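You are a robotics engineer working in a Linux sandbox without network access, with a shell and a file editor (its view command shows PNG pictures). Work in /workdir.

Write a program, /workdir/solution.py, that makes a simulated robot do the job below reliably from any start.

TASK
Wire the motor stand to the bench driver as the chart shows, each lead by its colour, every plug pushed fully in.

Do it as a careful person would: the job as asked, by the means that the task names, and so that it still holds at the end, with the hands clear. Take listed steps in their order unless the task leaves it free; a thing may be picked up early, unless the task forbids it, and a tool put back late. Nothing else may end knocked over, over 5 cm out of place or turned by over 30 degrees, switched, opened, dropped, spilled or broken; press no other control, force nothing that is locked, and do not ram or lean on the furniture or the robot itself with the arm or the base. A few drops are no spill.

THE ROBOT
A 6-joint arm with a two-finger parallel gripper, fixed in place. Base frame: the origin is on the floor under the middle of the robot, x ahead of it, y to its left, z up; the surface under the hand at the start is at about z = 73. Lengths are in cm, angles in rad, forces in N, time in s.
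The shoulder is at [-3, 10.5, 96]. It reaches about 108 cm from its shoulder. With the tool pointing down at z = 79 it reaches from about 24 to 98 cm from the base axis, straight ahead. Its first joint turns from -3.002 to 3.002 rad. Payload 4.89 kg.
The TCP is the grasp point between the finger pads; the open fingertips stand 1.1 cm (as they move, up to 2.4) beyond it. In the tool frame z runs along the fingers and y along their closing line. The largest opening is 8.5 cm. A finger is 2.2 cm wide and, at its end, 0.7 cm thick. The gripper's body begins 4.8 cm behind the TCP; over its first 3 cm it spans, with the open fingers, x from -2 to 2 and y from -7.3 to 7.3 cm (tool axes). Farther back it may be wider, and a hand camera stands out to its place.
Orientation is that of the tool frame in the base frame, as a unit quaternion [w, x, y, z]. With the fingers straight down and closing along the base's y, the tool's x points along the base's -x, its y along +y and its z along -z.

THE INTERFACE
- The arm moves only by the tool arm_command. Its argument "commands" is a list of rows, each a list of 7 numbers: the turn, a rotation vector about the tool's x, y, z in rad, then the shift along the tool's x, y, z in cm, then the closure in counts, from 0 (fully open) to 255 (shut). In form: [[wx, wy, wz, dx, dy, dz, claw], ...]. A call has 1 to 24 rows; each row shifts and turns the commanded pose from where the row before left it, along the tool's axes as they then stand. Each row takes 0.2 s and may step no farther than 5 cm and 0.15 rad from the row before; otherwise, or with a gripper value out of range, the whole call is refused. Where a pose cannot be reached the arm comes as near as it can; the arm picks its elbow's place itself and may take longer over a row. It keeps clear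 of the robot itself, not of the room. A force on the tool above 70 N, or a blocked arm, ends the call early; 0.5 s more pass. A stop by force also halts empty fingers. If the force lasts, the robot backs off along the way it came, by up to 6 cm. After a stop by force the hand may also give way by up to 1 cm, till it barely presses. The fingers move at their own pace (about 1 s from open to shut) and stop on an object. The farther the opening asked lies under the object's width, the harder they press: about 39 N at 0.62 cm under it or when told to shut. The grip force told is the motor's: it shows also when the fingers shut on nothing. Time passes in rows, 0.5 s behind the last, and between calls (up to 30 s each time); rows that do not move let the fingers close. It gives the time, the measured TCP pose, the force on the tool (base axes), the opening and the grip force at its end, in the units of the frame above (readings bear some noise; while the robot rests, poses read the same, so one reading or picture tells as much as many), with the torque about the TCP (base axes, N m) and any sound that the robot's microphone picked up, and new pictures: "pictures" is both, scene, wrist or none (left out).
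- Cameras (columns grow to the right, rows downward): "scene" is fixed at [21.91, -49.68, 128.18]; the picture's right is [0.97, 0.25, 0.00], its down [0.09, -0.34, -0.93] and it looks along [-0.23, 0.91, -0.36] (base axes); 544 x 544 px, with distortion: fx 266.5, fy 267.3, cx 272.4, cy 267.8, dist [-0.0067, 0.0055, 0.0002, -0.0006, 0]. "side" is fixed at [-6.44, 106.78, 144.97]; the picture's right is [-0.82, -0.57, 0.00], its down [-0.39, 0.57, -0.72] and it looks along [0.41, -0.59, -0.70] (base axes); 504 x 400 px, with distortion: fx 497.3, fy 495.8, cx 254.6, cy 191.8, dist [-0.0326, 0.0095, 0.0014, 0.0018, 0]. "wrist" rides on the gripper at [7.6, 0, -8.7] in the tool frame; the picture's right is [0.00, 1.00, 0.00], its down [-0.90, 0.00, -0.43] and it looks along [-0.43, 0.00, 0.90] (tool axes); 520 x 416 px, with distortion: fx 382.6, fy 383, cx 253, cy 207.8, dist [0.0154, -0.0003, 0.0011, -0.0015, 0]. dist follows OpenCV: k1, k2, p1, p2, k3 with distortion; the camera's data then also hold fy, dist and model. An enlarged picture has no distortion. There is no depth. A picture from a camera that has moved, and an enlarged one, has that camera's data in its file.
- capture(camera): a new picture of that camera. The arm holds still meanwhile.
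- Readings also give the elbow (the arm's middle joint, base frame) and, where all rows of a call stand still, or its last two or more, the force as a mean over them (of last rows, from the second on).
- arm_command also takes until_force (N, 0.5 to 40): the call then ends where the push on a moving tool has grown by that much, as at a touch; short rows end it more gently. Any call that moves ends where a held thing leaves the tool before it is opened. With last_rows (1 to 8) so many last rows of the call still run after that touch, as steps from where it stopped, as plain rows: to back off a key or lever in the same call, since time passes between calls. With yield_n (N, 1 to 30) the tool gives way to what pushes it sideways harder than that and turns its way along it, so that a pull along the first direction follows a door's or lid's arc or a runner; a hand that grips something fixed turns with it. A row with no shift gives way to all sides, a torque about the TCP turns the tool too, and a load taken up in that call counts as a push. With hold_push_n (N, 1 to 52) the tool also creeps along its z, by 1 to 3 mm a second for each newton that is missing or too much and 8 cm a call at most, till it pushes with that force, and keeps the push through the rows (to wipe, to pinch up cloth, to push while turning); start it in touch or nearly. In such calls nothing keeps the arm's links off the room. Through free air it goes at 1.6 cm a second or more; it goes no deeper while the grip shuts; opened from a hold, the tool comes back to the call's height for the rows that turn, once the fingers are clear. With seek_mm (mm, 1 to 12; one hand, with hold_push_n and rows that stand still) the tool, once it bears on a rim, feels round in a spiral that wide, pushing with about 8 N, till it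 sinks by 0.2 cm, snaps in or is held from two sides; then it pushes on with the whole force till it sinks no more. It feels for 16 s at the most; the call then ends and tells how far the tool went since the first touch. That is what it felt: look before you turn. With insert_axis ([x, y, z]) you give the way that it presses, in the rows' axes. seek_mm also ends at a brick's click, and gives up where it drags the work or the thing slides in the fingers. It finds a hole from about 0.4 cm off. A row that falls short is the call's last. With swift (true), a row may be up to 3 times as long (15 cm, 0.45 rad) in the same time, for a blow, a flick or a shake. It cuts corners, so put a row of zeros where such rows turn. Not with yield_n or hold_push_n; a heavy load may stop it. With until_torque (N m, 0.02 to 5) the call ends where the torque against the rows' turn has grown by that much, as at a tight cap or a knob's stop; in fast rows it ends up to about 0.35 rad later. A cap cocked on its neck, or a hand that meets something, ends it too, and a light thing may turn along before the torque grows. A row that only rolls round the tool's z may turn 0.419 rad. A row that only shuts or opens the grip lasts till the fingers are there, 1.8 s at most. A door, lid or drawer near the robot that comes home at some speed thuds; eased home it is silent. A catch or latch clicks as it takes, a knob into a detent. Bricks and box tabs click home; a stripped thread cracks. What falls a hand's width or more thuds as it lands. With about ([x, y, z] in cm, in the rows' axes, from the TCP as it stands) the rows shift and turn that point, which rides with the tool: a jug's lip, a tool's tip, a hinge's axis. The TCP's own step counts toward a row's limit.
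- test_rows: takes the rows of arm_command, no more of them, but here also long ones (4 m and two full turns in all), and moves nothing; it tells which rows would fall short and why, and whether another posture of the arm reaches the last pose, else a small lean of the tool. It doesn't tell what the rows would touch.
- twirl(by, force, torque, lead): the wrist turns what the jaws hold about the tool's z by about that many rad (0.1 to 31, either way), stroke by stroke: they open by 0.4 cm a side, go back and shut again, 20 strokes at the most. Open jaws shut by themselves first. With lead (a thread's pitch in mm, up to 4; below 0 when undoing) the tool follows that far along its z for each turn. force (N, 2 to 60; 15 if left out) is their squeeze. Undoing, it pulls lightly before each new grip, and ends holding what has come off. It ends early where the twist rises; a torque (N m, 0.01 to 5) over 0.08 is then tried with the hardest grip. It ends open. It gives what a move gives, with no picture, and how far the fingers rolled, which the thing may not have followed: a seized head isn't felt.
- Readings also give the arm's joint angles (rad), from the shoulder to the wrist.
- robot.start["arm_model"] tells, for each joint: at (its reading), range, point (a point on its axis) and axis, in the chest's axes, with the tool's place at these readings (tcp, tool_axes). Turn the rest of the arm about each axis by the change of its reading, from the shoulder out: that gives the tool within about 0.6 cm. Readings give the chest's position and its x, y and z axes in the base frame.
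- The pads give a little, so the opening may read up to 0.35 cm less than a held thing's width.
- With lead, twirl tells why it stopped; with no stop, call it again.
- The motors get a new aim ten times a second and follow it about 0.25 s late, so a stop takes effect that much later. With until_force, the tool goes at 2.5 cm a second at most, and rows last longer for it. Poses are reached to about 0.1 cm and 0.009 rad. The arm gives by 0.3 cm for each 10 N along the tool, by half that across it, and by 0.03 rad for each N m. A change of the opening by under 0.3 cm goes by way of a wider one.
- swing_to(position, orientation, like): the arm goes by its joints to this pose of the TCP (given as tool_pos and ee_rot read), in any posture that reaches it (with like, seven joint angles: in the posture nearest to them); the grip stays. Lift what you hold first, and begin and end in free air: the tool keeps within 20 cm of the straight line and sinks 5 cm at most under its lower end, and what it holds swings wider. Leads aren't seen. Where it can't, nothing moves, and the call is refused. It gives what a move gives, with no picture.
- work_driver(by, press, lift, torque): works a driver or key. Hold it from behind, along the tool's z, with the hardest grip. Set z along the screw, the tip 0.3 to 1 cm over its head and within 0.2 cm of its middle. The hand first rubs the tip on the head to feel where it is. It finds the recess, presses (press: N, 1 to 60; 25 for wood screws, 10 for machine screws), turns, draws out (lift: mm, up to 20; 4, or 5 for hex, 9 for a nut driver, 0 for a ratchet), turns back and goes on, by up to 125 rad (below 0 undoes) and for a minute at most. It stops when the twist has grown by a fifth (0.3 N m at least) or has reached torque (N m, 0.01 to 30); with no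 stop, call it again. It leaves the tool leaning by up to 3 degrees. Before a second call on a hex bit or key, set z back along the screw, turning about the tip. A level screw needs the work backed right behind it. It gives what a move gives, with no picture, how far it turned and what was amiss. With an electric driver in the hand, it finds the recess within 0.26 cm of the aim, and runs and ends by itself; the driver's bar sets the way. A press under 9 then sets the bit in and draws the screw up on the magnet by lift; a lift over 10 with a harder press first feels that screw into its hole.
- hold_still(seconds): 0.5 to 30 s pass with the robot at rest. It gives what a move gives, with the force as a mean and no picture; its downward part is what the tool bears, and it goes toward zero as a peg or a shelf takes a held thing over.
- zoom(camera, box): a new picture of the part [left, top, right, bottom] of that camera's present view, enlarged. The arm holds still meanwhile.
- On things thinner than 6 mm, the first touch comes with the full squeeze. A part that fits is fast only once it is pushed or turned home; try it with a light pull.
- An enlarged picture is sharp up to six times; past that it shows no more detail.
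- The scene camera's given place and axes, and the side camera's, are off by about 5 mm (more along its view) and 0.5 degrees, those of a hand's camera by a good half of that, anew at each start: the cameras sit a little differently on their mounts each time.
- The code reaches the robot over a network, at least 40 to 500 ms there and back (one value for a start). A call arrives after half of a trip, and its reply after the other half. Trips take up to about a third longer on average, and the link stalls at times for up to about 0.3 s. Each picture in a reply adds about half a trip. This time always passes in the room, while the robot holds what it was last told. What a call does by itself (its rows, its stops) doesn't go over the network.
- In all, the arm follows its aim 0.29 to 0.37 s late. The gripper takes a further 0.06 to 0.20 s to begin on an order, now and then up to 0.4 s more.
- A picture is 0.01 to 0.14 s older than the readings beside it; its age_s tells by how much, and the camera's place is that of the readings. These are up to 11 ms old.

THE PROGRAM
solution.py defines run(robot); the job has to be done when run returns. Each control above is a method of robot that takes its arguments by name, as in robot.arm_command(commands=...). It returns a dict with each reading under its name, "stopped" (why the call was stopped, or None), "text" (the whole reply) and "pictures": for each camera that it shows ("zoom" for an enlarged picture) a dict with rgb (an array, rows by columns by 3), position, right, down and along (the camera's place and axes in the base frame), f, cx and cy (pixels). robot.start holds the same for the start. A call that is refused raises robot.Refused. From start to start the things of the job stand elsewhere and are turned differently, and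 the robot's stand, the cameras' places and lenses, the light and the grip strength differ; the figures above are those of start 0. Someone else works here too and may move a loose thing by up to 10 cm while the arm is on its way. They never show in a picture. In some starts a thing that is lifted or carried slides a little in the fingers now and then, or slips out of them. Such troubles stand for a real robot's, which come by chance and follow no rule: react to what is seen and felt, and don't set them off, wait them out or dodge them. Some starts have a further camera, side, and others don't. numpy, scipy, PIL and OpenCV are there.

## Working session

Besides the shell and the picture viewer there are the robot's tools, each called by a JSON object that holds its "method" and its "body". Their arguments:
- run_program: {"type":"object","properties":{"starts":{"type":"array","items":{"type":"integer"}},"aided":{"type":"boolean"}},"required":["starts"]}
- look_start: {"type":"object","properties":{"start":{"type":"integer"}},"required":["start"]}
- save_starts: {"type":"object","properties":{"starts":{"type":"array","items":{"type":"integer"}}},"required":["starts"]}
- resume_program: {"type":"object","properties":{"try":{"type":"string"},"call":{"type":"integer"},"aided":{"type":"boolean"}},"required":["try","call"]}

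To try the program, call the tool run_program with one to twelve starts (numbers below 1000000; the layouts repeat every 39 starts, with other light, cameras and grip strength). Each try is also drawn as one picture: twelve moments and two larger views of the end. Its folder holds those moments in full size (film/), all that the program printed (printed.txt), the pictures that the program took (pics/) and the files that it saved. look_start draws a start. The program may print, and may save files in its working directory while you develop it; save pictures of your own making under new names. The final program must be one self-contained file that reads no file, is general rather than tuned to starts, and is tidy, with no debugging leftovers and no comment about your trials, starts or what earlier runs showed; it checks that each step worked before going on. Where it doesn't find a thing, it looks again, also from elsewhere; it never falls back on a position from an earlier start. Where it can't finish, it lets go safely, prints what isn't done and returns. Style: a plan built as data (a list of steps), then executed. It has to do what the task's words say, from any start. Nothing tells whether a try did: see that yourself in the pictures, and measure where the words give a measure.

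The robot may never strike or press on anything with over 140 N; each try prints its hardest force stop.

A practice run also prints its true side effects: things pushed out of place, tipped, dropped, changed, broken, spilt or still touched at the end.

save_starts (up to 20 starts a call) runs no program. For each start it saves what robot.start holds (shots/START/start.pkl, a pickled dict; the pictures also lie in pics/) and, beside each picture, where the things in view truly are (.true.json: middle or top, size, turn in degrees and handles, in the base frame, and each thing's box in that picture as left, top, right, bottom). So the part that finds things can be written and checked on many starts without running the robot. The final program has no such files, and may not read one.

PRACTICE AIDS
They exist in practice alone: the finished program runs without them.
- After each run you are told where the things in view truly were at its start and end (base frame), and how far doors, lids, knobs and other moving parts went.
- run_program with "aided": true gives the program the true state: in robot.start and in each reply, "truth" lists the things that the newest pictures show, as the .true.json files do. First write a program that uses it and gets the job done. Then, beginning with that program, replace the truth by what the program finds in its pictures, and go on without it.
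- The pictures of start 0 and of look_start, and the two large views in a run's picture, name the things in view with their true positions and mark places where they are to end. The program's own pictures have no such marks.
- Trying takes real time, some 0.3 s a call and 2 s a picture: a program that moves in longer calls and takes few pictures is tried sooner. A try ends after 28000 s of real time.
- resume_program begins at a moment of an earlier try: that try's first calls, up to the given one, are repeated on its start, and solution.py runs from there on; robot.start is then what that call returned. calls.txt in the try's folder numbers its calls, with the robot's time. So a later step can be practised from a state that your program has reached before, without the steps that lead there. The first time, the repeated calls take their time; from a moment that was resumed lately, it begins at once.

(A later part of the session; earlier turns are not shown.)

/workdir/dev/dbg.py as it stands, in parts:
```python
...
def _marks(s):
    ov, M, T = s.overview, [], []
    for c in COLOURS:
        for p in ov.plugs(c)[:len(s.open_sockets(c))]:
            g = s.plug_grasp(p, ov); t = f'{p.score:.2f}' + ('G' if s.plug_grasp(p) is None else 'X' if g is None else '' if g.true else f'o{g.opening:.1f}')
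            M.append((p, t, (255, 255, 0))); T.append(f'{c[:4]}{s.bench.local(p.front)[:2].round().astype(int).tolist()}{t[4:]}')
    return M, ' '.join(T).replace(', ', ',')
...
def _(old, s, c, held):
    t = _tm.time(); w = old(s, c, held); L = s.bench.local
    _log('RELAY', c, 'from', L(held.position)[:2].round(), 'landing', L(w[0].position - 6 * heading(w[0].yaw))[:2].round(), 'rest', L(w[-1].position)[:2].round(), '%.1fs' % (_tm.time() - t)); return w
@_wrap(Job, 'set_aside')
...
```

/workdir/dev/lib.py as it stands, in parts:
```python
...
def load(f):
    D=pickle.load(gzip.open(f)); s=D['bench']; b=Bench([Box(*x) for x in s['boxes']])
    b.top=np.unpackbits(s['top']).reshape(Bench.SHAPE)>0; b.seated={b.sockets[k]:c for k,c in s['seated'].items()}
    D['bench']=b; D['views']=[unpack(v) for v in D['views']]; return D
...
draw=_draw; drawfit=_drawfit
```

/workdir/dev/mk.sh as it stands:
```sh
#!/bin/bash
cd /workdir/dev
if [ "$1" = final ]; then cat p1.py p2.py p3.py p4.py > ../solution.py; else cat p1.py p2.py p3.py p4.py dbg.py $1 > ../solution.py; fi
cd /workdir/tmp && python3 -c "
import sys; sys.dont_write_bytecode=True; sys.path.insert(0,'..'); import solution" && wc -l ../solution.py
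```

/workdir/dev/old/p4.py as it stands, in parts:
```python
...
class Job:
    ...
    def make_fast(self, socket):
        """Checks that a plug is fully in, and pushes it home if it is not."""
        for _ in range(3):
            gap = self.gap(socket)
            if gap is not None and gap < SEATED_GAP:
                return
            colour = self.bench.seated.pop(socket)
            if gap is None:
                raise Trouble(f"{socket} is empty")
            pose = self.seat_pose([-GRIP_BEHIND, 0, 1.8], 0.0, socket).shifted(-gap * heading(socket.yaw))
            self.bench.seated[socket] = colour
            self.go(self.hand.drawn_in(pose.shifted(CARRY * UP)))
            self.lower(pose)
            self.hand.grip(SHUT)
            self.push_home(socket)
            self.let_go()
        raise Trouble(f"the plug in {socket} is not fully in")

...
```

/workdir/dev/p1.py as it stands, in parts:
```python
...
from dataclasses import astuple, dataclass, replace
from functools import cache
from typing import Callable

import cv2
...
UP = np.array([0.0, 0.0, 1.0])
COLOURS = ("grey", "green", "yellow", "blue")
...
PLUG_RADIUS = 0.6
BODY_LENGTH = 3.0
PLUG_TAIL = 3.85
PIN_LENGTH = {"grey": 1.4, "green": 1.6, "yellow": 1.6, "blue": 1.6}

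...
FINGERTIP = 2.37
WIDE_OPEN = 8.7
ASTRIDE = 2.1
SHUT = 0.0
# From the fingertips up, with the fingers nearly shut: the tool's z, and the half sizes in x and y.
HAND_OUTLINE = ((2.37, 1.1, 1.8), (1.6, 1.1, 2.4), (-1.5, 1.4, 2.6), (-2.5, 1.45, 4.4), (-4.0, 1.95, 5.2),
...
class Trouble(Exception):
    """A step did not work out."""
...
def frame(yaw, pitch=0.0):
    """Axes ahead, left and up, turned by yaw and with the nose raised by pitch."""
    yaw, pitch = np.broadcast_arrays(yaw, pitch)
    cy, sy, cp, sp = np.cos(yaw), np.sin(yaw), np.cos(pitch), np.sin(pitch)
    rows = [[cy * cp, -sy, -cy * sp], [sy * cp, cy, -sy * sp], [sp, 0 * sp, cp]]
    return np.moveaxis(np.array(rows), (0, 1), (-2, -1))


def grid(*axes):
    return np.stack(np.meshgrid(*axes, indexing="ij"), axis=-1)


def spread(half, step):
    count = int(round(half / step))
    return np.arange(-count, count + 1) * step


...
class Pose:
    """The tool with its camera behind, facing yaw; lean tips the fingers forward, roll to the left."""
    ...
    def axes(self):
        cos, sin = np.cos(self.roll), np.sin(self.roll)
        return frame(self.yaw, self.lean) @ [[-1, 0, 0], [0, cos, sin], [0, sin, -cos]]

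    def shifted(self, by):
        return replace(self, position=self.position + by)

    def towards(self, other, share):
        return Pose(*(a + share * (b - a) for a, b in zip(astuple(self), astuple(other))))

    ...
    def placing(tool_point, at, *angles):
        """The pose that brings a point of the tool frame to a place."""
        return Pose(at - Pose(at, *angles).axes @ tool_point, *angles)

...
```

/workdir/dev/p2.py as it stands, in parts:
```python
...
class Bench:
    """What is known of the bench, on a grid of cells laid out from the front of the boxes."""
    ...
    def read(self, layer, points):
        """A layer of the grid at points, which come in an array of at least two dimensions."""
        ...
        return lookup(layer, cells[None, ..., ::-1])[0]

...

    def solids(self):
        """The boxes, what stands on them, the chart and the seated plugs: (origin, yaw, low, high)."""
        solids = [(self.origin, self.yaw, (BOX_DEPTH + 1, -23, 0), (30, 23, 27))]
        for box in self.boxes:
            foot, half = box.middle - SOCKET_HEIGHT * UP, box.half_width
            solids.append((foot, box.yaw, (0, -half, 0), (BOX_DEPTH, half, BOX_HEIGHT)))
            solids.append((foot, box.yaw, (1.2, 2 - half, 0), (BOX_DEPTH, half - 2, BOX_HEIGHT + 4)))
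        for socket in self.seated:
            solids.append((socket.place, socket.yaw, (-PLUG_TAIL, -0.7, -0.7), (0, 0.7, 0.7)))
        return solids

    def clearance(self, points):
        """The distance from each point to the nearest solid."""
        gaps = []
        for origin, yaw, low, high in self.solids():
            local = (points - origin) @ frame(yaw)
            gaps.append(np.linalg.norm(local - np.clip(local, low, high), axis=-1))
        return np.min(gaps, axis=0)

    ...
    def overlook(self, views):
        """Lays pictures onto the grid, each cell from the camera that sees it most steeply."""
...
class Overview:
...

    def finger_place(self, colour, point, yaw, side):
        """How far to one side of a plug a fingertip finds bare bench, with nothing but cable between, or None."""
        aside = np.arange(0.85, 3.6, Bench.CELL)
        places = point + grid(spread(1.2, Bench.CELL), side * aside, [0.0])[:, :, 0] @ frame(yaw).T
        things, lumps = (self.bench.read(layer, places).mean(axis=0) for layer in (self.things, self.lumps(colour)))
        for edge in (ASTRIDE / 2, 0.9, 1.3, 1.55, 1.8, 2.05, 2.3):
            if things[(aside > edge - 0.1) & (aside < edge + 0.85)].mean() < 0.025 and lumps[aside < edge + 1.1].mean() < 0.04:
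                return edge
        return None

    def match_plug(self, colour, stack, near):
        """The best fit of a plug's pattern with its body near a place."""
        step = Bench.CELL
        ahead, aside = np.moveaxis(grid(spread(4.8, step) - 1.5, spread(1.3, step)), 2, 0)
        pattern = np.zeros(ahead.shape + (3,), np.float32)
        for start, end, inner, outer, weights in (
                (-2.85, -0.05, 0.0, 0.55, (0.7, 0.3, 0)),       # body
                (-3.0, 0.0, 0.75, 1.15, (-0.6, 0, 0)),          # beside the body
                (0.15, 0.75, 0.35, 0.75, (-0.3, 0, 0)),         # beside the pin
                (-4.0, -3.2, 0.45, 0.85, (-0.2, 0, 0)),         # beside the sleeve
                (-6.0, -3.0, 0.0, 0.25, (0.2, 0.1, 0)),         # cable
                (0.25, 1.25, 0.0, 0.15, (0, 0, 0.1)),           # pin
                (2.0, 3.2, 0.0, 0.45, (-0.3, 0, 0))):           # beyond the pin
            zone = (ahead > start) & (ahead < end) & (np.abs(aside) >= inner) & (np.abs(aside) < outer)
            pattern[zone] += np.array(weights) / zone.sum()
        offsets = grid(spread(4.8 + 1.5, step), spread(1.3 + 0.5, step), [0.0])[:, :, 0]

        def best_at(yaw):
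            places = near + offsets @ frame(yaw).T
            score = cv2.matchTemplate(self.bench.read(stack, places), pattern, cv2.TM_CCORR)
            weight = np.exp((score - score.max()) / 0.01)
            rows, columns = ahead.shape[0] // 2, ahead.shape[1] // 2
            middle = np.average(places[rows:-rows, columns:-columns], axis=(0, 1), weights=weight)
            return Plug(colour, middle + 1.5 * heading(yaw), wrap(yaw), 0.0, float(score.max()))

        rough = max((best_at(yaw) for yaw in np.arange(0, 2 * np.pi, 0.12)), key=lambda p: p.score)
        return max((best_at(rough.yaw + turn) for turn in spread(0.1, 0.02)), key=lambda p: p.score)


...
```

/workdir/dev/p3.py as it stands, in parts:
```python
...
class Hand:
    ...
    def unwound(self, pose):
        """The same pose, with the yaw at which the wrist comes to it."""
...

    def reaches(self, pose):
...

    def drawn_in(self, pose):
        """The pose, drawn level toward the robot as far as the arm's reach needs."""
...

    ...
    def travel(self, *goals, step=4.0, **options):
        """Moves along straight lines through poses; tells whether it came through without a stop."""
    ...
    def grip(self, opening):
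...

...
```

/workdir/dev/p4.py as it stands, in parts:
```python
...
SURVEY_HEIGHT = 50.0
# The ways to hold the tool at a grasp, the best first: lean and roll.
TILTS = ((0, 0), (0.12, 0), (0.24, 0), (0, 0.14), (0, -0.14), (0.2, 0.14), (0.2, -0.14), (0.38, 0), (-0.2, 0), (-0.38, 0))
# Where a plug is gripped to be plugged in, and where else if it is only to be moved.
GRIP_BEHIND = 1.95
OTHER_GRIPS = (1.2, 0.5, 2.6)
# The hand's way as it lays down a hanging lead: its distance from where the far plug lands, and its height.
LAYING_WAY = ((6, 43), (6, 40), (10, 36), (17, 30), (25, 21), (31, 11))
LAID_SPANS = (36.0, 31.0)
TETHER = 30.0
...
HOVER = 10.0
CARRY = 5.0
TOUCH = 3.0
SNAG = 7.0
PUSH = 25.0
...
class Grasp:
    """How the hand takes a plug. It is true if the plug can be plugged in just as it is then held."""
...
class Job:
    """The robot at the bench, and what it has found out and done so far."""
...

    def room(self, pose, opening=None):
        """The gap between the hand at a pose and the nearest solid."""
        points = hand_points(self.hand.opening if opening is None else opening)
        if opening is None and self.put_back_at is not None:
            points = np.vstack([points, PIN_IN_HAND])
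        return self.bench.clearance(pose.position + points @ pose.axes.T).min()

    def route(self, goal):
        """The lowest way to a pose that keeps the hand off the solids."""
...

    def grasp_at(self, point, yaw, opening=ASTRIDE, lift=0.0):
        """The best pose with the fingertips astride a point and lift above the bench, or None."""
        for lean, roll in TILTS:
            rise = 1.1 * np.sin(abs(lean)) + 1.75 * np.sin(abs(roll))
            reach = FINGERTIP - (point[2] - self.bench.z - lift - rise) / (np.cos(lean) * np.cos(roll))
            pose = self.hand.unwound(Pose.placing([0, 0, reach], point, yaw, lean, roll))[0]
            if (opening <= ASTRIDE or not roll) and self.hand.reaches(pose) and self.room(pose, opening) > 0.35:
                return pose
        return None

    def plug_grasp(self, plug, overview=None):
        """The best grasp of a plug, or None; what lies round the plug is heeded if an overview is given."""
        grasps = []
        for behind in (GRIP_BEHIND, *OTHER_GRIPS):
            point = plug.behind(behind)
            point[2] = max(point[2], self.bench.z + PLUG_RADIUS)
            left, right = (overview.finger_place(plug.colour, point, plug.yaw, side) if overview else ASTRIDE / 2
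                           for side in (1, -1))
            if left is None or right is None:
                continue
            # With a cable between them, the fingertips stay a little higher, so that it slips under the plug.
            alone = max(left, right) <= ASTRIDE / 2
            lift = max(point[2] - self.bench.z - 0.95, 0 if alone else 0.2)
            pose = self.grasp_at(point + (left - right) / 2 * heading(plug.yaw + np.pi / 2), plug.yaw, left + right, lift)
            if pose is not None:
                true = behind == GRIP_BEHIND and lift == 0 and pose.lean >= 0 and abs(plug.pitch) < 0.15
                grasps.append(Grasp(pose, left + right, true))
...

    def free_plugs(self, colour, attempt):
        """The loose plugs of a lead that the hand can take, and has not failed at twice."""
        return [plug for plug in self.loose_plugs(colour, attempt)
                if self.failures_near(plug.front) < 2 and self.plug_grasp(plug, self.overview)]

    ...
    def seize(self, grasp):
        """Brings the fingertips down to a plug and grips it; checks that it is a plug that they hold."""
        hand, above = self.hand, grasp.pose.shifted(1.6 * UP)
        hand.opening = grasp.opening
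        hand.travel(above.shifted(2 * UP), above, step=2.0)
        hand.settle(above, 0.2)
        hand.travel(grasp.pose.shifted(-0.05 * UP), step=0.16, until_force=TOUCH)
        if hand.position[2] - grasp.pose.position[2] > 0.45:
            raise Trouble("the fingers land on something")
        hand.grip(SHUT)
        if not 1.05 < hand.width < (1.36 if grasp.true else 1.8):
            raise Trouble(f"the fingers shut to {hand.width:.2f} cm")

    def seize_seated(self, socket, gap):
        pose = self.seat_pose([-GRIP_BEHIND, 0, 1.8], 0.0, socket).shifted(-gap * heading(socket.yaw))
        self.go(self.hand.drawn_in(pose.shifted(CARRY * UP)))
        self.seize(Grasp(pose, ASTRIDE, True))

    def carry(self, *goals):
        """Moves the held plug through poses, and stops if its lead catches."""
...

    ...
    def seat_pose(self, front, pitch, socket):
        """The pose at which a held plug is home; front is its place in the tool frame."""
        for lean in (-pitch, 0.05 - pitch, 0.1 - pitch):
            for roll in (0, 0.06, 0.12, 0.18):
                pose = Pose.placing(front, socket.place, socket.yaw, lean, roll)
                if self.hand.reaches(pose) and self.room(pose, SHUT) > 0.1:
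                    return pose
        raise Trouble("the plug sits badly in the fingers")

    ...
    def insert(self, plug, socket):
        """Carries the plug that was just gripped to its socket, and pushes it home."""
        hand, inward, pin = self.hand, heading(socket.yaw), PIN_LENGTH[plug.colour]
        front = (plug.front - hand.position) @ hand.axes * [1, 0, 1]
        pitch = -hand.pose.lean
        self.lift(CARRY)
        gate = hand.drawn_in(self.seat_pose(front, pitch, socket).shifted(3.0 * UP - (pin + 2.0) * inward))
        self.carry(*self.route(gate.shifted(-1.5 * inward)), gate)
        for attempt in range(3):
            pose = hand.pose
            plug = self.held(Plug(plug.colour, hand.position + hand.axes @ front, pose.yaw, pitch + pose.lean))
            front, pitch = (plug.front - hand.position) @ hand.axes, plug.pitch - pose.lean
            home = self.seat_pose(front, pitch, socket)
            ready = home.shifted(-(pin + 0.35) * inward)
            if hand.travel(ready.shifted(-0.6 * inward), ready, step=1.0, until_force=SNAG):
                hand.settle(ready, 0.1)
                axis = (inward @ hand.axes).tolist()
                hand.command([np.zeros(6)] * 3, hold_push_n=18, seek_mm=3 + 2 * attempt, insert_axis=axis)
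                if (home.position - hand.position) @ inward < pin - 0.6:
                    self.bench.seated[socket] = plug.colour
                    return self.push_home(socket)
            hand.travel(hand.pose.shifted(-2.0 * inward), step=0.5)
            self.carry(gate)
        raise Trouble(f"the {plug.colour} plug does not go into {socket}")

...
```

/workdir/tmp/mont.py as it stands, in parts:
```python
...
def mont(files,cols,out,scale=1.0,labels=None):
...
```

```bash
cd /workdir/dev; cp p2.py old/p2_016.py; cp p4.py old/p4_016.py; python3 - <<'E'
import re
def sub(f, a, b):
    s=open(f).read(); assert s.count(a)==1,(f,a,s.count(a)); open(f,'w').write(s.replace(a,b))
def between(f, a, b, new):
    s=open(f).read(); i=s.index(a); j=s.index(b,i); open(f,'w').write(s[:i]+new+s[j:])
sub('p1.py','from functools import cache\n','from functools import cache\nfrom itertools import product\n')
sub('p1.py','ASTRIDE = 2.1\n','ASTRIDE = 2.1\nNARROW = 1.7\n')
sub('p1.py','PIN_LENGTH = {','OVER_CABLE = 0.55\nPIN_LENGTH = {')
sub('p2.py','def solids(self):','def solids(self, but=None):')
sub('p2.py','''        for socket in self.seated:
            solids.append''','''        for socket in self.seated.keys() - {but}:
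            solids.append''')
sub('p2.py','''    def clearance(self, points):
        """The distance from each point to the nearest solid."""''','''    def clearance(self, points, but=None):
        """The distance from each point to the nearest solid, but for the plug in a given socket."""''')
sub('p2.py','''        for origin, yaw, low, high in self.solids():
            local''','''        for origin, yaw, low, high in self.solids(but):
            local''')
between('p2.py','    def finger_place(','    def match_plug(','''    def finger_height(self, plug, behind, opening):
        """How high fingertips astride a plug must stay to miss the cables, or None if they find no room."""
        offsets = grid(spread(1.2, Bench.CELL) - behind, spread(opening / 2 + 1.1, Bench.CELL), [0.0])[:, :, 0]
        back, aside = -offsets[..., 0], np.abs(offsets[..., 1])
        things, others, lumps = (self.bench.read(layer, plug.front + offsets @ frame(plug.yaw).T)
                                 for layer in (self.things, self.others(plug.colour), self.lumps(plug.colour)))
        if lumps.mean() > 0.015 or others[(aside < 0.35) & (back > 0.2) & (back < BODY_LENGTH)].mean() > 0.08:
            return None
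        cables = np.where(aside > 0.95, things, others)[(aside > 0.75) & (aside < opening / 2 + 0.85)]
        return OVER_CABLE if cables.mean() > 0.012 else 0.0

''')
sub('p4.py','''# The ways to hold the tool at a grasp, the best first: lean and roll.
TILTS = ((0, 0), (0.12, 0), (0.24, 0), (0, 0.14), (0, -0.14), (0.2, 0.14), (0.2, -0.14), (0.38, 0), (-0.2, 0), (-0.38, 0))
''','''# The ways to hold the tool at a grasp, the best first: askew to the plug, lean and roll.
TILTS = ((0, 0, 0), (0, 0.12, 0), (0, 0.24, 0), (0, 0, 0.14), (0, 0, -0.14), (0, 0.2, 0.14), (0, 0.2, -0.14),
         (0, 0.38, 0), (0.25, 0, 0), (-0.25, 0, 0), (0, -0.2, 0), (0, -0.38, 0))
''')
sub('p4.py','''# The hand's way as it lays down a hanging lead: its distance from where the far plug lands, and its height.
LAYING_WAY = ((6, 43), (6, 40), (10, 36), (17, 30), (25, 21), (31, 11))
LAID_SPANS = (36.0, 31.0)''','''# The hand's way as it lays down a hanging lead: its distance from where the far plug is to lie, and its height.
LAYING_WAY = ((2, 43), (2, 40), (7, 36), (15, 30), (24, 21), (32, 11))
LAID_SPANS = (38.3, 31.0)''')
sub('p4.py','CARRY = 5.0\n','CARRY = 5.0\nARCH = 9.0\n')
sub('p4.py','''    def room(self, pose, opening=None):
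        """The gap between the hand at a pose and the nearest solid."""''','''    def room(self, pose, opening=None, but=None):
        """The gap between the hand at a pose and the nearest solid, but for the plug in a given socket."""''')
sub('p4.py','self.bench.clearance(pose.position + points @ pose.axes.T).min()','self.bench.clearance(pose.position + points @ pose.axes.T, but).min()')
sub('p4.py','self.room(pose, SHUT) > 0.1','self.room(pose, SHUT, socket) > 0.1')
between('p4.py','    def grasp_at(','    def free_plugs(','''    def grasp_at(self, point, yaw, opening=ASTRIDE, lift=0.0):
        """The best pose with the fingertips astride a point and lift above the bench, or None."""
        for askew, lean, roll in TILTS:
            depth = point[2] - self.bench.z - lift - 1.1 * np.sin(abs(lean)) - 1.75 * np.sin(abs(roll))
            if depth < -0.1 or (askew and opening < ASTRIDE):
                continue
            reach = FINGERTIP - depth / (np.cos(lean) * np.cos(roll))
            pose = self.hand.unwound(Pose.placing([0, 0, reach], point, yaw + askew, lean, roll))[0]
            if self.hand.reaches(pose) and self.room(pose, opening) > 0.35:
                return pose
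        return None

    def plug_grasp(self, plug, overview=None):
        """The best grasp of a plug, or None; what lies round the plug is heeded if an overview is given."""
        for behind, opening in product((GRIP_BEHIND, *OTHER_GRIPS), (ASTRIDE, NARROW)):
            point = plug.behind(behind)
            point[2] = max(point[2], self.bench.z + PLUG_RADIUS)
            lift = overview.finger_height(plug, behind, opening) if overview else 0.0
            if lift is None:
                continue
            pose = self.grasp_at(point, plug.yaw, opening, max(lift, point[2] - self.bench.z - 0.95))
            if pose is not None:
                return Grasp(pose, opening, behind == GRIP_BEHIND and -0.45 < plug.pitch - pose.lean < 0.13)
        return None

''')
between('p4.py','        hand.travel(grasp.pose.shifted(-0.05 * UP), step=0.16','    def seize_seated','''        for _ in range(3):
            hand.travel(grasp.pose.shifted(-0.05 * UP), step=0.16, until_force=TOUCH)
            if hand.position[2] - grasp.pose.position[2] < 0.2:
                break
        else:
            raise Trouble("the fingers land on something")
        hand.grip(SHUT)
        if not 1.05 < hand.width < 1.36:
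            raise Trouble(f"the fingers shut to {hand.width:.2f} cm")

''')
sub('p4.py','''        pitch = -hand.pose.lean
        self.lift(CARRY)
        gate = hand.drawn_in(self.seat_pose(front, pitch, socket).shifted(3.0 * UP - (pin + 2.0) * inward))
        self.carry(*self.route(gate.shifted(-1.5 * inward)), gate)
''','''        pitch = plug.pitch - hand.pose.lean
        self.lift(CARRY)
        gate = hand.drawn_in(self.seat_pose(front, pitch, socket).shifted(3.0 * UP - (pin + 2.0) * inward))
        # The way leads over the other leads, so that the cable comes down on them and does not sweep them along.
        over = hand.drawn_in(gate.shifted(ARCH * UP - 1.5 * inward))
        bend = hand.pose.towards(hand.unwound(over)[0], 0.3)
        self.carry(*self.route(hand.drawn_in(bend.shifted((over.position[2] - bend.position[2]) * UP))), over, gate)
''')
sub('dbg.py','w[0].position - 6 * heading','w[0].position - 2 * heading')
sub('dbg.py',"""('G' if s.plug_grasp(p) is None else 'X' if g is None else '' if g.true else f'o{g.opening:.1f}')""","""('G' if s.plug_grasp(p) is None else 'X' if g is None else ('' if g.true else 'o') + 'n' * (g.opening < ASTRIDE) + 'h' * int(g.pose.position[2] - s.bench.z > 2.85))""")
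E
grep -n "route" p4.py
```

```text
68:    def route(self, goal):
80:        if not self.hand.travel(*self.route(goal)) and np.linalg.norm(goal.position - self.hand.position) > 3:
256:        self.carry(*self.route(pose.shifted(2.5 * UP)))
325:        self.carry(*self.route(self.hand.drawn_in(bend.shifted((self.bench.z + 26 - bend.position[2]) * UP))), *way[:-1])
403:        self.carry(*self.route(hand.drawn_in(bend.shifted((over.position[2] - bend.position[2]) * UP))), over, gate)
```

```bash
cd /workdir/dev; cat > t11.py <<'E'
from lib import *
class R:
    start=pickle.load(open('../shots/0/start.pkl','rb'))
ims=[];lab=[]
for f in sys.argv[1:]:
    D=load(f'../runs/{f}.pkz'); j=Job(R); j.hand.opening=ASTRIDE; b=j.bench=D['bench']; t=time.time(); ov=j.overview=b.overlook(D['views']); marks=[]; L=b.local
    for c in COLOURS:
        P=ov.plugs(c)[:2-sum(v==c for v in b.seated.values())]; G=[j.plug_grasp(p,ov) for p in P]
        for p,g in zip(P,G): marks.append((p,('G' if j.plug_grasp(p) is None else 'X' if g is None else ('' if g.true else 'o') + 'n' * (g.opening < ASTRIDE) + 'h' * int(g.pose.position[2] - b.z > 2.85)),(255,255,0)))
    ims.append(draw(ov,marks)[20:,100:780]); lab.append(f'{f} {time.time()-t:.1f}s')
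mont(ims,3,'../tmp/m1.png',0.8,lab)
E
python3 t11.py 016_start1/map007 016_start6/map001 016_start7/map001 016_start7/map007 016_start30/map001 016_start30/map003 016_start22/map013 016_start33/map021 016_start36/map003
```

```text
(no output)
```

View /workdir/tmp/m1.png

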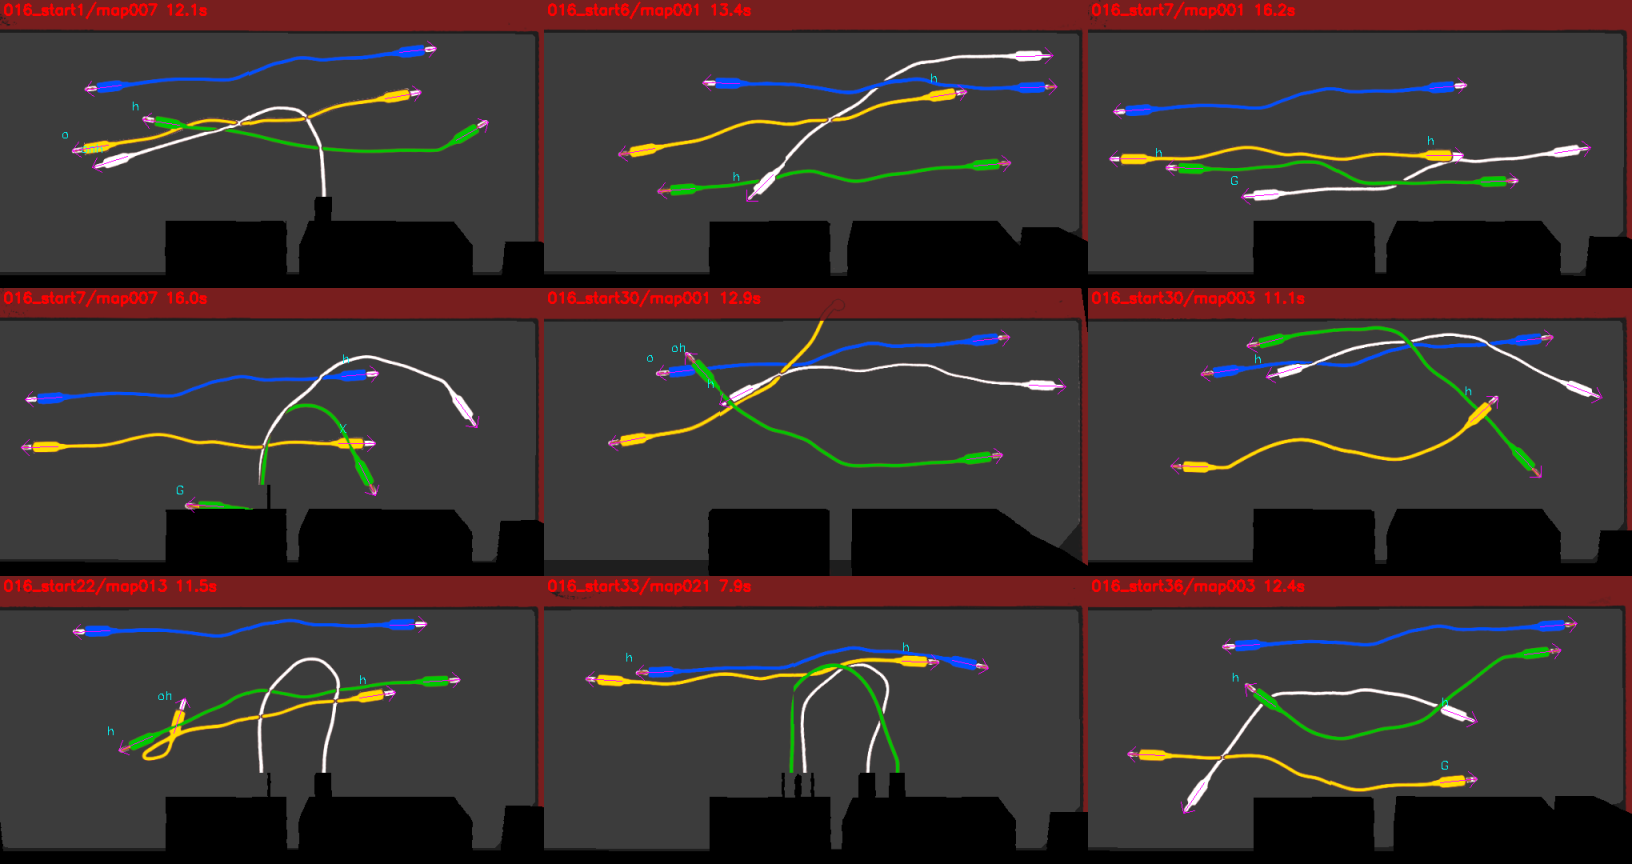

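```bash
cd /workdir/dev; ./mk.sh
```

```text
1460 ../solution.py
```

{"method": "run_program", "body": {"starts": [1,6,7,30,22,36,33,8,15,24], "aided": true}}

```text
start 1: the program ran to its end; ended at 739 s after 260 calls; force stops 0; side effects: none; picture: runs/018_start1/film.png
truly, at the start (base frame, cm): green lead middle [42.1, 60.5, 73.3]; green plug middle [43.0, 80.3, 73.6], turned -155.0 degrees; green plug middle [41.2, 40.7, 73.6], turned -137.0 degrees; grey lead middle [36.4, 57.3, 73.3]; grey plug middle [36.6, 77.0, 73.6], turned -28.0 degrees; grey plug middle [36.3, 37.6, 73.6], turned -118.0 degrees; yellow lead middle [31.7, 50.0, 73.3]; yellow plug middle [28.3, 69.5, 73.6], turned -80.0 degrees; yellow plug middle [35.1, 30.5, 73.6], turned -116.0 degrees; blue lead middle [25.1, 51.8, 73.3]; blue plug middle [22.7, 71.4, 73.6], turned -12.0 degrees; blue plug middle [27.5, 32.1, 73.6], turned -121.0 degrees; dead battery middle [37.1, 14.0, 74.4], turned -82.0 degrees
truly, at the end (base frame, cm): green lead middle [33.5, 55.4, 74.9]; green plug middle [43.9, 63.5, 77.0], turned 90.0 degrees; green plug middle [43.9, 49.2, 77.0], turned 89.0 degrees; grey lead middle [33.1, 57.0, 75.1]; grey plug middle [43.8, 60.0, 77.0], turned 165.0 degrees; grey plug middle [43.8, 52.7, 77.0], turned -64.0 degrees; yellow lead middle [35.2, 58.1, 75.9]; yellow plug middle [43.9, 70.5, 77.0], turned 77.0 degrees; yellow plug middle [43.9, 45.8, 77.0], turned -150.0 degrees; blue lead middle [35.0, 54.7, 76.0]; blue plug middle [43.9, 67.0, 77.0], turned -90.0 degrees; blue plug middle [43.9, 42.2, 77.0], turned 128.0 degrees; wiring chart middle [64.5, 56.5, 86.3], turned -90.0 degrees
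truly, parts that move: brown spares box right back ear turns from 90 (shut) to 0 (open) degrees: 0 at the start, 0 to 0 on the way, 0 at the end; brown spares box right lid wing turns from 90 (shut) to 0 (open) degrees: 0 at the start, 0 to 0 on the way, 0 at the end; brown spares box right side turns from 90 (shut) to 0 (open) degrees: 0 at the start, 0 to 0 on the way, 0 at the end; brown spares box right front ear turns from 90 (shut) to 0 (open) degrees: -0 at the start, -0 to -0 on the way, -0 at the end
All plugs are in.

start 6: the program ran to its end; ended at 773 s after 245 calls; force stops 0; side effects: none; picture: runs/018_start6/film.png
truly, at the start (base frame, cm): green lead middle [43.7, 65.5, 73.3]; green plug middle [42.1, 85.3, 73.6], turned -147.0 degrees; green plug middle [45.3, 45.8, 73.6], turned -101.0 degrees; grey lead middle [33.3, 71.9, 73.5]; grey plug middle [28.5, 90.4, 73.6], turned 1.0 degrees; grey plug middle [44.8, 56.3, 74.0], turned -136.0 degrees; yellow lead middle [36.8, 60.3, 73.3]; yellow plug middle [33.3, 79.8, 73.6], turned -3.0 degrees; yellow plug middle [40.5, 40.9, 73.6], turned -138.0 degrees; blue lead middle [32.3, 71.2, 73.5]; blue plug middle [32.4, 90.9, 73.6], turned -39.0 degrees; blue plug middle [32.0, 51.4, 73.6], turned -165.0 degrees
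truly, at the end (base frame, cm): green lead middle [38.5, 65.9, 75.0]; green plug middle [48.9, 73.5, 77.0], turned 90.0 degrees; green plug middle [48.9, 59.2, 77.0], turned -123.0 degrees; grey lead middle [38.0, 66.7, 75.3]; grey plug middle [48.8, 70.0, 77.0], turned -90.0 degrees; grey plug middle [48.8, 62.7, 77.0], turned -89.0 degrees; yellow lead middle [40.6, 67.9, 74.8]; yellow plug middle [48.9, 80.5, 77.0], turned -97.0 degrees; yellow plug middle [48.9, 55.8, 77.0], turned -120.0 degrees; blue lead middle [40.2, 64.8, 75.8]; blue plug middle [48.9, 77.0, 77.0], turned 90.0 degrees; blue plug middle [48.9, 52.3, 77.0], turned 90.0 degrees; wiring chart middle [69.0, 67.1, 86.3], turned -89.0 degrees
truly, parts that move: brown spares box right back ear turns from 90 (shut) to 0 (open) degrees: 0 at the start, 0 to 0 on the way, 0 at the end; brown spares box right side turns from 90 (shut) to 0 (open) degrees: 0 at the start, 0 to 0 on the way, 0 at the end; brown spares box right lid wing turns from 90 (shut) to 0 (open) degrees: 0 at the start, 0 to 0 on the way, 0 at the end
All plugs are in.

start 7: the program ran to its end; ended at 840 s after 291 calls; force stops 0; side effects: none; picture: runs/018_start7/film.png
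truly, at the start (base frame, cm): green lead middle [38.4, 46.0, 73.4]; green plug middle [39.2, 65.7, 73.6], turned 147.0 degrees; green plug middle [37.6, 26.3, 73.6], turned 4.0 degrees; grey lead middle [38.4, 55.2, 73.3]; grey plug middle [35.4, 74.6, 73.6], turned 22.0 degrees; grey plug middle [41.0, 35.8, 73.6], turned 168.0 degrees; yellow lead middle [36.0, 39.0, 73.3]; yellow plug middle [36.0, 58.9, 73.6], turned -149.0 degrees; yellow plug middle [36.5, 19.2, 73.6], turned -107.0 degrees; blue lead middle [28.9, 39.5, 73.3]; blue plug middle [27.4, 59.2, 73.6], turned -15.0 degrees; blue plug middle [30.4, 19.8, 73.6], turned -123.0 degrees
truly, at the end (base frame, cm): green lead middle [33.9, 51.9, 74.7]; green plug middle [43.9, 58.5, 77.0], turned -91.0 degrees; green plug middle [43.9, 44.2, 77.0], turned -62.0 degrees; grey lead middle [33.1, 51.5, 74.9]; grey plug middle [43.8, 55.0, 77.0], turned 90.0 degrees; grey plug middle [43.8, 47.7, 77.0], turned -57.0 degrees; yellow lead middle [35.2, 52.9, 75.7]; yellow plug middle [43.9, 65.5, 77.0], turned 90.0 degrees; yellow plug middle [43.9, 40.8, 77.0], turned 128.0 degrees; blue lead middle [35.1, 49.9, 76.0]; blue plug middle [43.9, 62.0, 77.0], turned 57.0 degrees; blue plug middle [43.9, 37.2, 77.0], turned 90.0 degrees; wiring chart middle [64.5, 51.5, 86.3], turned -90.0 degrees
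truly, parts that move: brown spares box right back ear turns from 90 (shut) to 0 (open) degrees: 0 at the start, 0 to 0 on the way, 0 at the end; brown spares box right lid wing turns from 90 (shut) to 0 (open) degrees: 0 at the start, 0 to 0 on the way, 0 at the end; brown spares box right side turns from 90 (shut) to 0 (open) degrees: 0 at the start, 0 to 0 on the way, 0 at the end
All plugs are in.

start 30: the program ran to its end; ended at 696 s after 260 calls; force stops 0; side effects: none; picture: runs/018_start30/film.png
truly, at the start (base frame, cm): green lead middle [40.9, 60.0, 73.4]; green plug middle [42.7, 79.2, 73.6], turned -167.0 degrees; green plug middle [31.4, 43.4, 74.5], turned -69.0 degrees; grey lead middle [32.1, 67.5, 73.4]; grey plug middle [33.8, 87.0, 73.6], turned -10.0 degrees; grey plug middle [35.1, 48.5, 73.6], turned 117.0 degrees; yellow lead middle [32.2, 51.7, 72.9]; yellow plug middle [21.8, 61.3, 65.1], turned 151.0 degrees; yellow plug middle [40.6, 34.7, 73.6], turned -60.0 degrees; blue lead middle [29.8, 60.4, 73.3]; blue plug middle [27.9, 80.1, 73.6], turned -23.0 degrees; blue plug middle [32.0, 40.7, 73.6], turned -105.0 degrees
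truly, at the end (base frame, cm): green lead middle [38.4, 60.8, 75.2]; green plug middle [48.9, 68.5, 77.0], turned 90.0 degrees; green plug middle [48.9, 54.2, 77.0], turned 93.0 degrees; grey lead middle [38.1, 62.1, 75.1]; grey plug middle [48.8, 65.0, 77.0], turned -113.0 degrees; grey plug middle [48.8, 57.7, 77.0], turned -68.0 degrees; yellow lead middle [40.8, 62.9, 74.7]; yellow plug middle [48.9, 75.5, 77.0], turned -90.0 degrees; yellow plug middle [48.9, 50.8, 77.0], turned -90.0 degrees; blue lead middle [40.1, 59.8, 76.0]; blue plug middle [48.9, 72.0, 77.0], turned 159.0 degrees; blue plug middle [48.9, 47.2, 77.0], turned 36.0 degrees; wiring chart middle [69.5, 61.5, 86.3], turned -90.0 degrees
truly, parts that move: brown spares box right back ear turns from 90 (shut) to 0 (open) degrees: 0 at the start, 0 to 0 on the way, 0 at the end; brown spares box right side turns from 90 (shut) to 0 (open) degrees: 0 at the start, 0 to 0 on the way, 0 at the end; brown spares box right lid wing turns from 90 (shut) to 0 (open) degrees: 0 at the start, 0 to 0 on the way, 0 at the end; brown spares box right front ear turns from 90 (shut) to 0 (open) degrees: -0 at the start, -0 to -0 on the way, -0 at the end
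All plugs are in.

start 22: the program ran to its end; ended at 808 s after 256 calls; force stops 0; side effects: none; picture: runs/018_start22/film.png
truly, at the start (base frame, cm): green lead middle [50.3, 42.5, 73.3]; green plug middle [50.0, 62.3, 73.6], turned -63.0 degrees; green plug middle [49.7, 22.6, 73.6], turned -8.0 degrees; grey lead middle [44.7, 45.0, 73.3]; grey plug middle [46.3, 64.6, 73.6], turned -97.0 degrees; grey plug middle [43.1, 25.3, 73.6], turned -117.0 degrees; yellow lead middle [48.9, 34.2, 73.3]; yellow plug middle [46.4, 53.8, 73.6], turned -95.0 degrees; yellow plug middle [52.4, 14.6, 73.6], turned -125.0 degrees; blue lead middle [32.9, 40.5, 73.3]; blue plug middle [32.5, 60.3, 73.6], turned -18.0 degrees; blue plug middle [33.3, 20.7, 73.6], turned -126.0 degrees
truly, at the end (base frame, cm): green lead middle [44.6, 48.8, 75.6]; green plug middle [53.9, 53.5, 77.0], turned -105.0 degrees; green plug middle [53.9, 39.2, 77.0], turned -74.0 degrees; grey lead middle [43.2, 47.2, 74.9]; grey plug middle [53.8, 50.0, 77.0], turned -110.0 degrees; grey plug middle [53.8, 42.7, 77.0], turned 55.0 degrees; yellow lead middle [45.1, 48.0, 75.8]; yellow plug middle [53.9, 60.5, 77.0], turned 90.0 degrees; yellow plug middle [53.9, 35.8, 77.0], turned -83.0 degrees; blue lead middle [45.1, 45.1, 76.1]; blue plug middle [53.9, 57.0, 77.0], turned 57.0 degrees; blue plug middle [53.9, 32.3, 77.0], turned 87.0 degrees; wiring chart middle [74.5, 46.5, 86.3], turned -90.0 degrees
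truly, parts that move: brown spares box right back ear turns from 90 (shut) to 0 (open) degrees: 0 at the start, 0 to 0 on the way, 0 at the end; brown spares box right lid wing turns from 90 (shut) to 0 (open) degrees: 0 at the start, 0 to 0 on the way, 0 at the end; brown spares box right side turns from 90 (shut) to 0 (open) degrees: 0 at the start, 0 to 0 on the way, 0 at the end; brown spares box right front ear turns from 90 (shut) to 0 (open) degrees: -0 at the start, -0 to -0 on the way, -0 at the end
All plugs are in.

start 36: the program ran to its end; ended at 1086 s after 355 calls; force stops 0; side effects: none; picture: runs/018_start36/film.png
truly, at the start (base frame, cm): green lead middle [48.5, 64.6, 73.5]; green plug middle [49.9, 83.9, 73.6], turned 169.0 degrees; green plug middle [55.6, 47.2, 73.6], turned 129.0 degrees; grey lead middle [49.6, 57.6, 73.5]; grey plug middle [46.2, 76.8, 73.6], turned 174.0 degrees; grey plug middle [57.7, 39.8, 73.6], turned 26.0 degrees; yellow lead middle [51.1, 56.0, 73.3]; yellow plug middle [52.2, 75.5, 73.6], turned -1.0 degrees; yellow plug middle [48.8, 36.5, 73.6], turned -8.0 degrees; blue lead middle [34.0, 68.1, 73.3]; blue plug middle [32.7, 87.9, 73.6], turned -15.0 degrees; blue plug middle [35.2, 48.4, 73.6], turned -124.0 degrees; white dome middle [52.1, 9.0, 83.6], turned -90.0 degrees; dead battery middle [47.1, 24.0, 74.4], turned -82.0 degrees; ball robot middle [52.1, 9.0, 79.0], turned -90.0 degrees; ball robot leaflet middle [74.0, 9.0, 86.3], turned -90.0 degrees
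truly, at the end (base frame, cm): green lead middle [43.8, 65.0, 75.2]; green plug middle [53.9, 59.3, 77.0], turned 90.0 degrees; green plug middle [53.9, 73.5, 77.0], turned 90.0 degrees; grey lead middle [43.8, 64.0, 74.9]; grey plug middle [53.8, 70.0, 77.0], turned 69.0 degrees; grey plug middle [53.8, 62.7, 77.0], turned -163.0 degrees; yellow lead middle [45.7, 68.8, 76.2]; yellow plug middle [53.9, 80.5, 77.0], turned -90.0 degrees; yellow plug middle [53.9, 55.8, 77.0], turned -90.0 degrees; blue lead middle [45.2, 64.9, 76.0]; blue plug middle [53.9, 77.0, 77.0], turned 68.0 degrees; blue plug middle [53.9, 52.2, 77.0], turned 105.0 degrees; wiring chart middle [74.5, 66.5, 86.3], turned -90.0 degrees
truly, parts that move: brown spares box right back ear turns from 90 (shut) to 0 (open) degrees: 0 at the start, 0 to 0 on the way, 0 at the end; brown spares box right lid wing turns from 90 (shut) to 0 (open) degrees: 0 at the start, 0 to 0 on the way, 0 at the end; brown spares box right side turns from 90 (shut) to 0 (open) degrees: 0 at the start, 0 to 0 on the way, 0 at the end; brown spares box right front ear turns from 90 (shut) to 0 (open) degrees: -0 at the start, -0 to -0 on the way, -0 at the end
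All plugs are in.

start 33: the program ran to its end; ended at 935 s after 296 calls; force stops 0; side effects: none; picture: runs/018_start33/film.png
truly, at the start (base frame, cm): green lead middle [50.2, 55.6, 73.3]; green plug middle [50.8, 75.4, 73.6], turned 175.0 degrees; green plug middle [49.7, 35.8, 73.6], turned -172.0 degrees; grey lead middle [53.2, 42.3, 73.3]; grey plug middle [54.0, 62.0, 73.6], turned -40.0 degrees; grey plug middle [53.6, 22.6, 73.6], turned -49.0 degrees; yellow lead middle [40.6, 41.7, 73.3]; yellow plug middle [41.6, 61.4, 73.6], turned -93.0 degrees; yellow plug middle [39.5, 21.9, 73.6], turned -129.0 degrees; blue lead middle [38.0, 47.8, 73.3]; blue plug middle [37.5, 67.6, 73.6], turned -17.0 degrees; blue plug middle [38.5, 28.1, 73.6], turned -126.0 degrees
truly, at the end (base frame, cm): green lead middle [44.2, 52.5, 74.7]; green plug middle [53.9, 58.5, 77.0], turned 90.0 degrees; green plug middle [53.9, 44.3, 77.0], turned -5.0 degrees; grey lead middle [43.1, 51.8, 75.0]; grey plug middle [53.8, 55.0, 77.0], turned 107.0 degrees; grey plug middle [53.8, 47.7, 77.0], turned -89.0 degrees; yellow lead middle [45.4, 53.1, 75.2]; yellow plug middle [53.9, 65.5, 77.0], turned -90.0 degrees; yellow plug middle [53.9, 40.8, 77.0], turned -91.0 degrees; blue lead middle [45.2, 49.9, 75.9]; blue plug middle [53.9, 62.0, 77.0], turned 58.0 degrees; blue plug middle [53.9, 37.2, 77.0], turned 91.0 degrees; wiring chart middle [74.4, 51.9, 86.3], turned -90.0 degrees
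truly, parts that move: brown spares box right back ear turns from 90 (shut) to 0 (open) degrees: 0 at the start, 0 to 0 on the way, 0 at the end; brown spares box right lid wing turns from 90 (shut) to 0 (open) degrees: 0 at the start, 0 to 0 on the way, 0 at the end; brown spares box right side turns from 90 (shut) to 0 (open) degrees: 0 at the start, 0 to 0 on the way, 0 at the end
All plugs are in.

start 8: the program ran to its end; ended at 817 s after 270 calls; force stops 0; side effects: none; picture: runs/018_start8/film.png
truly, at the start (base frame, cm): green lead middle [42.8, 48.2, 73.3]; green plug middle [42.4, 68.0, 73.6], turned -152.0 degrees; green plug middle [43.3, 28.4, 73.6], turned -133.0 degrees; grey lead middle [36.9, 54.3, 73.3]; grey plug middle [35.4, 74.0, 73.6], turned -23.0 degrees; grey plug middle [38.3, 34.7, 73.6], turned -113.0 degrees; yellow lead middle [28.4, 61.5, 73.3]; yellow plug middle [28.6, 81.3, 73.6], turned -91.0 degrees; yellow plug middle [28.2, 41.7, 73.6], turned -126.0 degrees; blue lead middle [24.1, 48.6, 73.3]; blue plug middle [24.4, 68.4, 73.6], turned -20.0 degrees; blue plug middle [23.9, 28.8, 73.6], turned -128.0 degrees; wiring chart middle [64.1, 55.7, 86.3], turned -91.0 degrees; dead battery middle [37.1, 14.0, 74.4], turned -82.0 degrees
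truly, at the end (base frame, cm): green lead middle [33.5, 56.9, 75.0]; green plug middle [43.9, 63.5, 77.0], turned 105.0 degrees; green plug middle [43.9, 49.2, 77.0], turned 89.0 degrees; grey lead middle [33.1, 57.2, 75.1]; grey plug middle [43.8, 60.0, 77.0], turned 113.0 degrees; grey plug middle [43.8, 52.7, 77.0], turned 90.0 degrees; yellow lead middle [35.1, 57.9, 76.1]; yellow plug middle [43.9, 70.5, 77.0], turned 80.0 degrees; yellow plug middle [43.9, 45.8, 77.0], turned -78.0 degrees; blue lead middle [35.1, 54.9, 76.0]; blue plug middle [43.9, 67.0, 77.0], turned 79.0 degrees; blue plug middle [43.9, 42.3, 77.0], turned -65.0 degrees; wiring chart middle [64.1, 55.7, 86.3], turned -91.0 degrees
truly, parts that move: brown spares box right back ear turns from 90 (shut) to 0 (open) degrees: 0 at the start, 0 to 0 on the way, 0 at the end; brown spares box right lid wing turns from 90 (shut) to 0 (open) degrees: 0 at the start, 0 to 0 on the way, 0 at the end; brown spares box right side turns from 90 (shut) to 0 (open) degrees: 0 at the start, 0 to 0 on the way, 0 at the end
All plugs are in.

start 15: the program ran to its end; ended at 693 s after 244 calls; force stops 0; side effects: none; picture: runs/018_start15/film.png
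truly, at the start (base frame, cm): green lead middle [40.8, 51.3, 73.5]; green plug middle [31.6, 68.6, 73.6], turned -160.0 degrees; green plug middle [44.2, 32.3, 73.6], turned 17.0 degrees; grey lead middle [39.3, 50.1, 73.7]; grey plug middle [41.9, 69.6, 73.6], turned 171.0 degrees; grey plug middle [38.9, 30.5, 73.6], turned 7.0 degrees; yellow lead middle [34.9, 58.3, 73.3]; yellow plug middle [39.7, 77.5, 73.6], turned -145.0 degrees; yellow plug middle [29.6, 39.3, 73.6], turned -64.0 degrees; blue lead middle [28.0, 62.5, 73.3]; blue plug middle [30.8, 82.1, 73.6], turned -27.0 degrees; blue plug middle [25.3, 42.9, 73.6], turned -136.0 degrees; white dome middle [42.1, -1.0, 83.6], turned -90.0 degrees; ball robot leaflet middle [64.0, -1.0, 86.3], turned -90.0 degrees; ball robot middle [42.1, -1.0, 79.0], turned -90.0 degrees; dead battery middle [37.1, 14.0, 74.4], turned -82.0 degrees
truly, at the end (base frame, cm): green lead middle [33.4, 56.5, 75.4]; green plug middle [43.8, 63.5, 77.0], turned -90.0 degrees; green plug middle [43.9, 49.3, 77.0], turned 90.0 degrees; grey lead middle [33.0, 56.9, 75.4]; grey plug middle [43.8, 60.0, 77.0], turned 90.0 degrees; grey plug middle [43.8, 52.8, 77.0], turned 90.0 degrees; yellow lead middle [35.5, 58.1, 75.0]; yellow plug middle [43.8, 70.5, 77.0], turned -89.0 degrees; yellow plug middle [43.9, 45.8, 77.0], turned 134.0 degrees; blue lead middle [35.0, 54.6, 76.3]; blue plug middle [43.8, 67.0, 77.0], turned 51.0 degrees; blue plug middle [43.9, 42.3, 77.0], turned 120.0 degrees; wiring chart middle [64.3, 55.8, 86.3], turned -89.0 degrees
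truly, parts that move: brown spares box right back ear turns from 90 (shut) to 0 (open) degrees: 0 at the start, 0 to 0 on the way, 0 at the end; brown spares box right lid wing turns from 90 (shut) to 0 (open) degrees: 0 at the start, 0 to 0 on the way, 0 at the end; brown spares box right side turns from 90 (shut) to 0 (open) degrees: 0 at the start, 0 to 0 on the way, 0 at the end
All plugs are in.

start 24: the program ran to its end; ended at 5006 s after 1209 calls; force stops 0; side effects: none; picture: runs/018_start24/film.png
truly, at the start (base frame, cm): green lead middle [34.7, 56.8, 73.5]; green plug middle [37.4, 76.2, 73.6], turned -20.0 degrees; green plug middle [37.1, 37.4, 73.6], turned -167.0 degrees; grey lead middle [32.4, 61.9, 73.3]; grey plug middle [30.6, 81.5, 73.6], turned -37.0 degrees; grey plug middle [34.2, 42.3, 73.6], turned -101.0 degrees; yellow lead middle [30.0, 55.0, 73.3]; yellow plug middle [28.9, 74.8, 73.6], turned -121.0 degrees; yellow plug middle [31.0, 35.3, 73.6], turned -134.0 degrees; blue lead middle [37.9, 49.0, 73.3]; blue plug middle [40.3, 68.5, 73.6], turned 5.0 degrees; blue plug middle [34.6, 29.4, 73.6], turned -17.0 degrees; dead battery middle [37.1, 14.0, 74.4], turned -82.0 degrees; white dome middle [42.1, -1.0, 83.6], turned -90.0 degrees
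truly, at the end (base frame, cm): green lead middle [33.5, 56.0, 75.0]; green plug middle [43.8, 63.5, 77.0], turned -127.0 degrees; green plug middle [43.9, 49.3, 77.0], turned 86.0 degrees; grey lead middle [32.0, 61.9, 73.3]; grey plug middle [30.6, 81.5, 73.6], turned -85.0 degrees; grey plug middle [34.2, 42.3, 73.6], turned -42.0 degrees; yellow lead middle [23.0, 55.9, 73.4]; yellow plug middle [22.4, 75.5, 73.6], turned 175.0 degrees; yellow plug middle [25.2, 37.3, 73.6], turned 163.0 degrees; blue lead middle [35.2, 55.1, 75.8]; blue plug middle [43.9, 67.0, 77.0], turned 97.0 degrees; blue plug middle [43.9, 42.3, 77.0], turned 90.0 degrees; wiring chart middle [64.4, 56.5, 86.3], turned -90.0 degrees
truly, parts that move: brown spares box right back ear turns from 90 (shut) to 0 (open) degrees: 0 at the start, 0 to 0 on the way, 0 at the end; brown spares box right side turns from 90 (shut) to 0 (open) degrees: 0 at the start, 0 to 0 on the way, 0 at the end; brown spares box right front ear turns from 90 (shut) to 0 (open) degrees: -0 at the start, -0 to -0 on the way, -0 at the end; brown spares box right lid wing turns from 90 (shut) to 0 (open) degrees: 0 at the start, 0 to 0 on the way, 0 at the end
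Not done: wire driver ANGLE to stand ANGLE with the grey lead
Not done: wire driver U to stand B with the yellow lead
Not done: the grey plug is not in driver ANGLE
Not done: the grey plug is not in stand ANGLE
Not done: the yellow plug is not in driver U
Not done: the yellow plug is not in stand B
```

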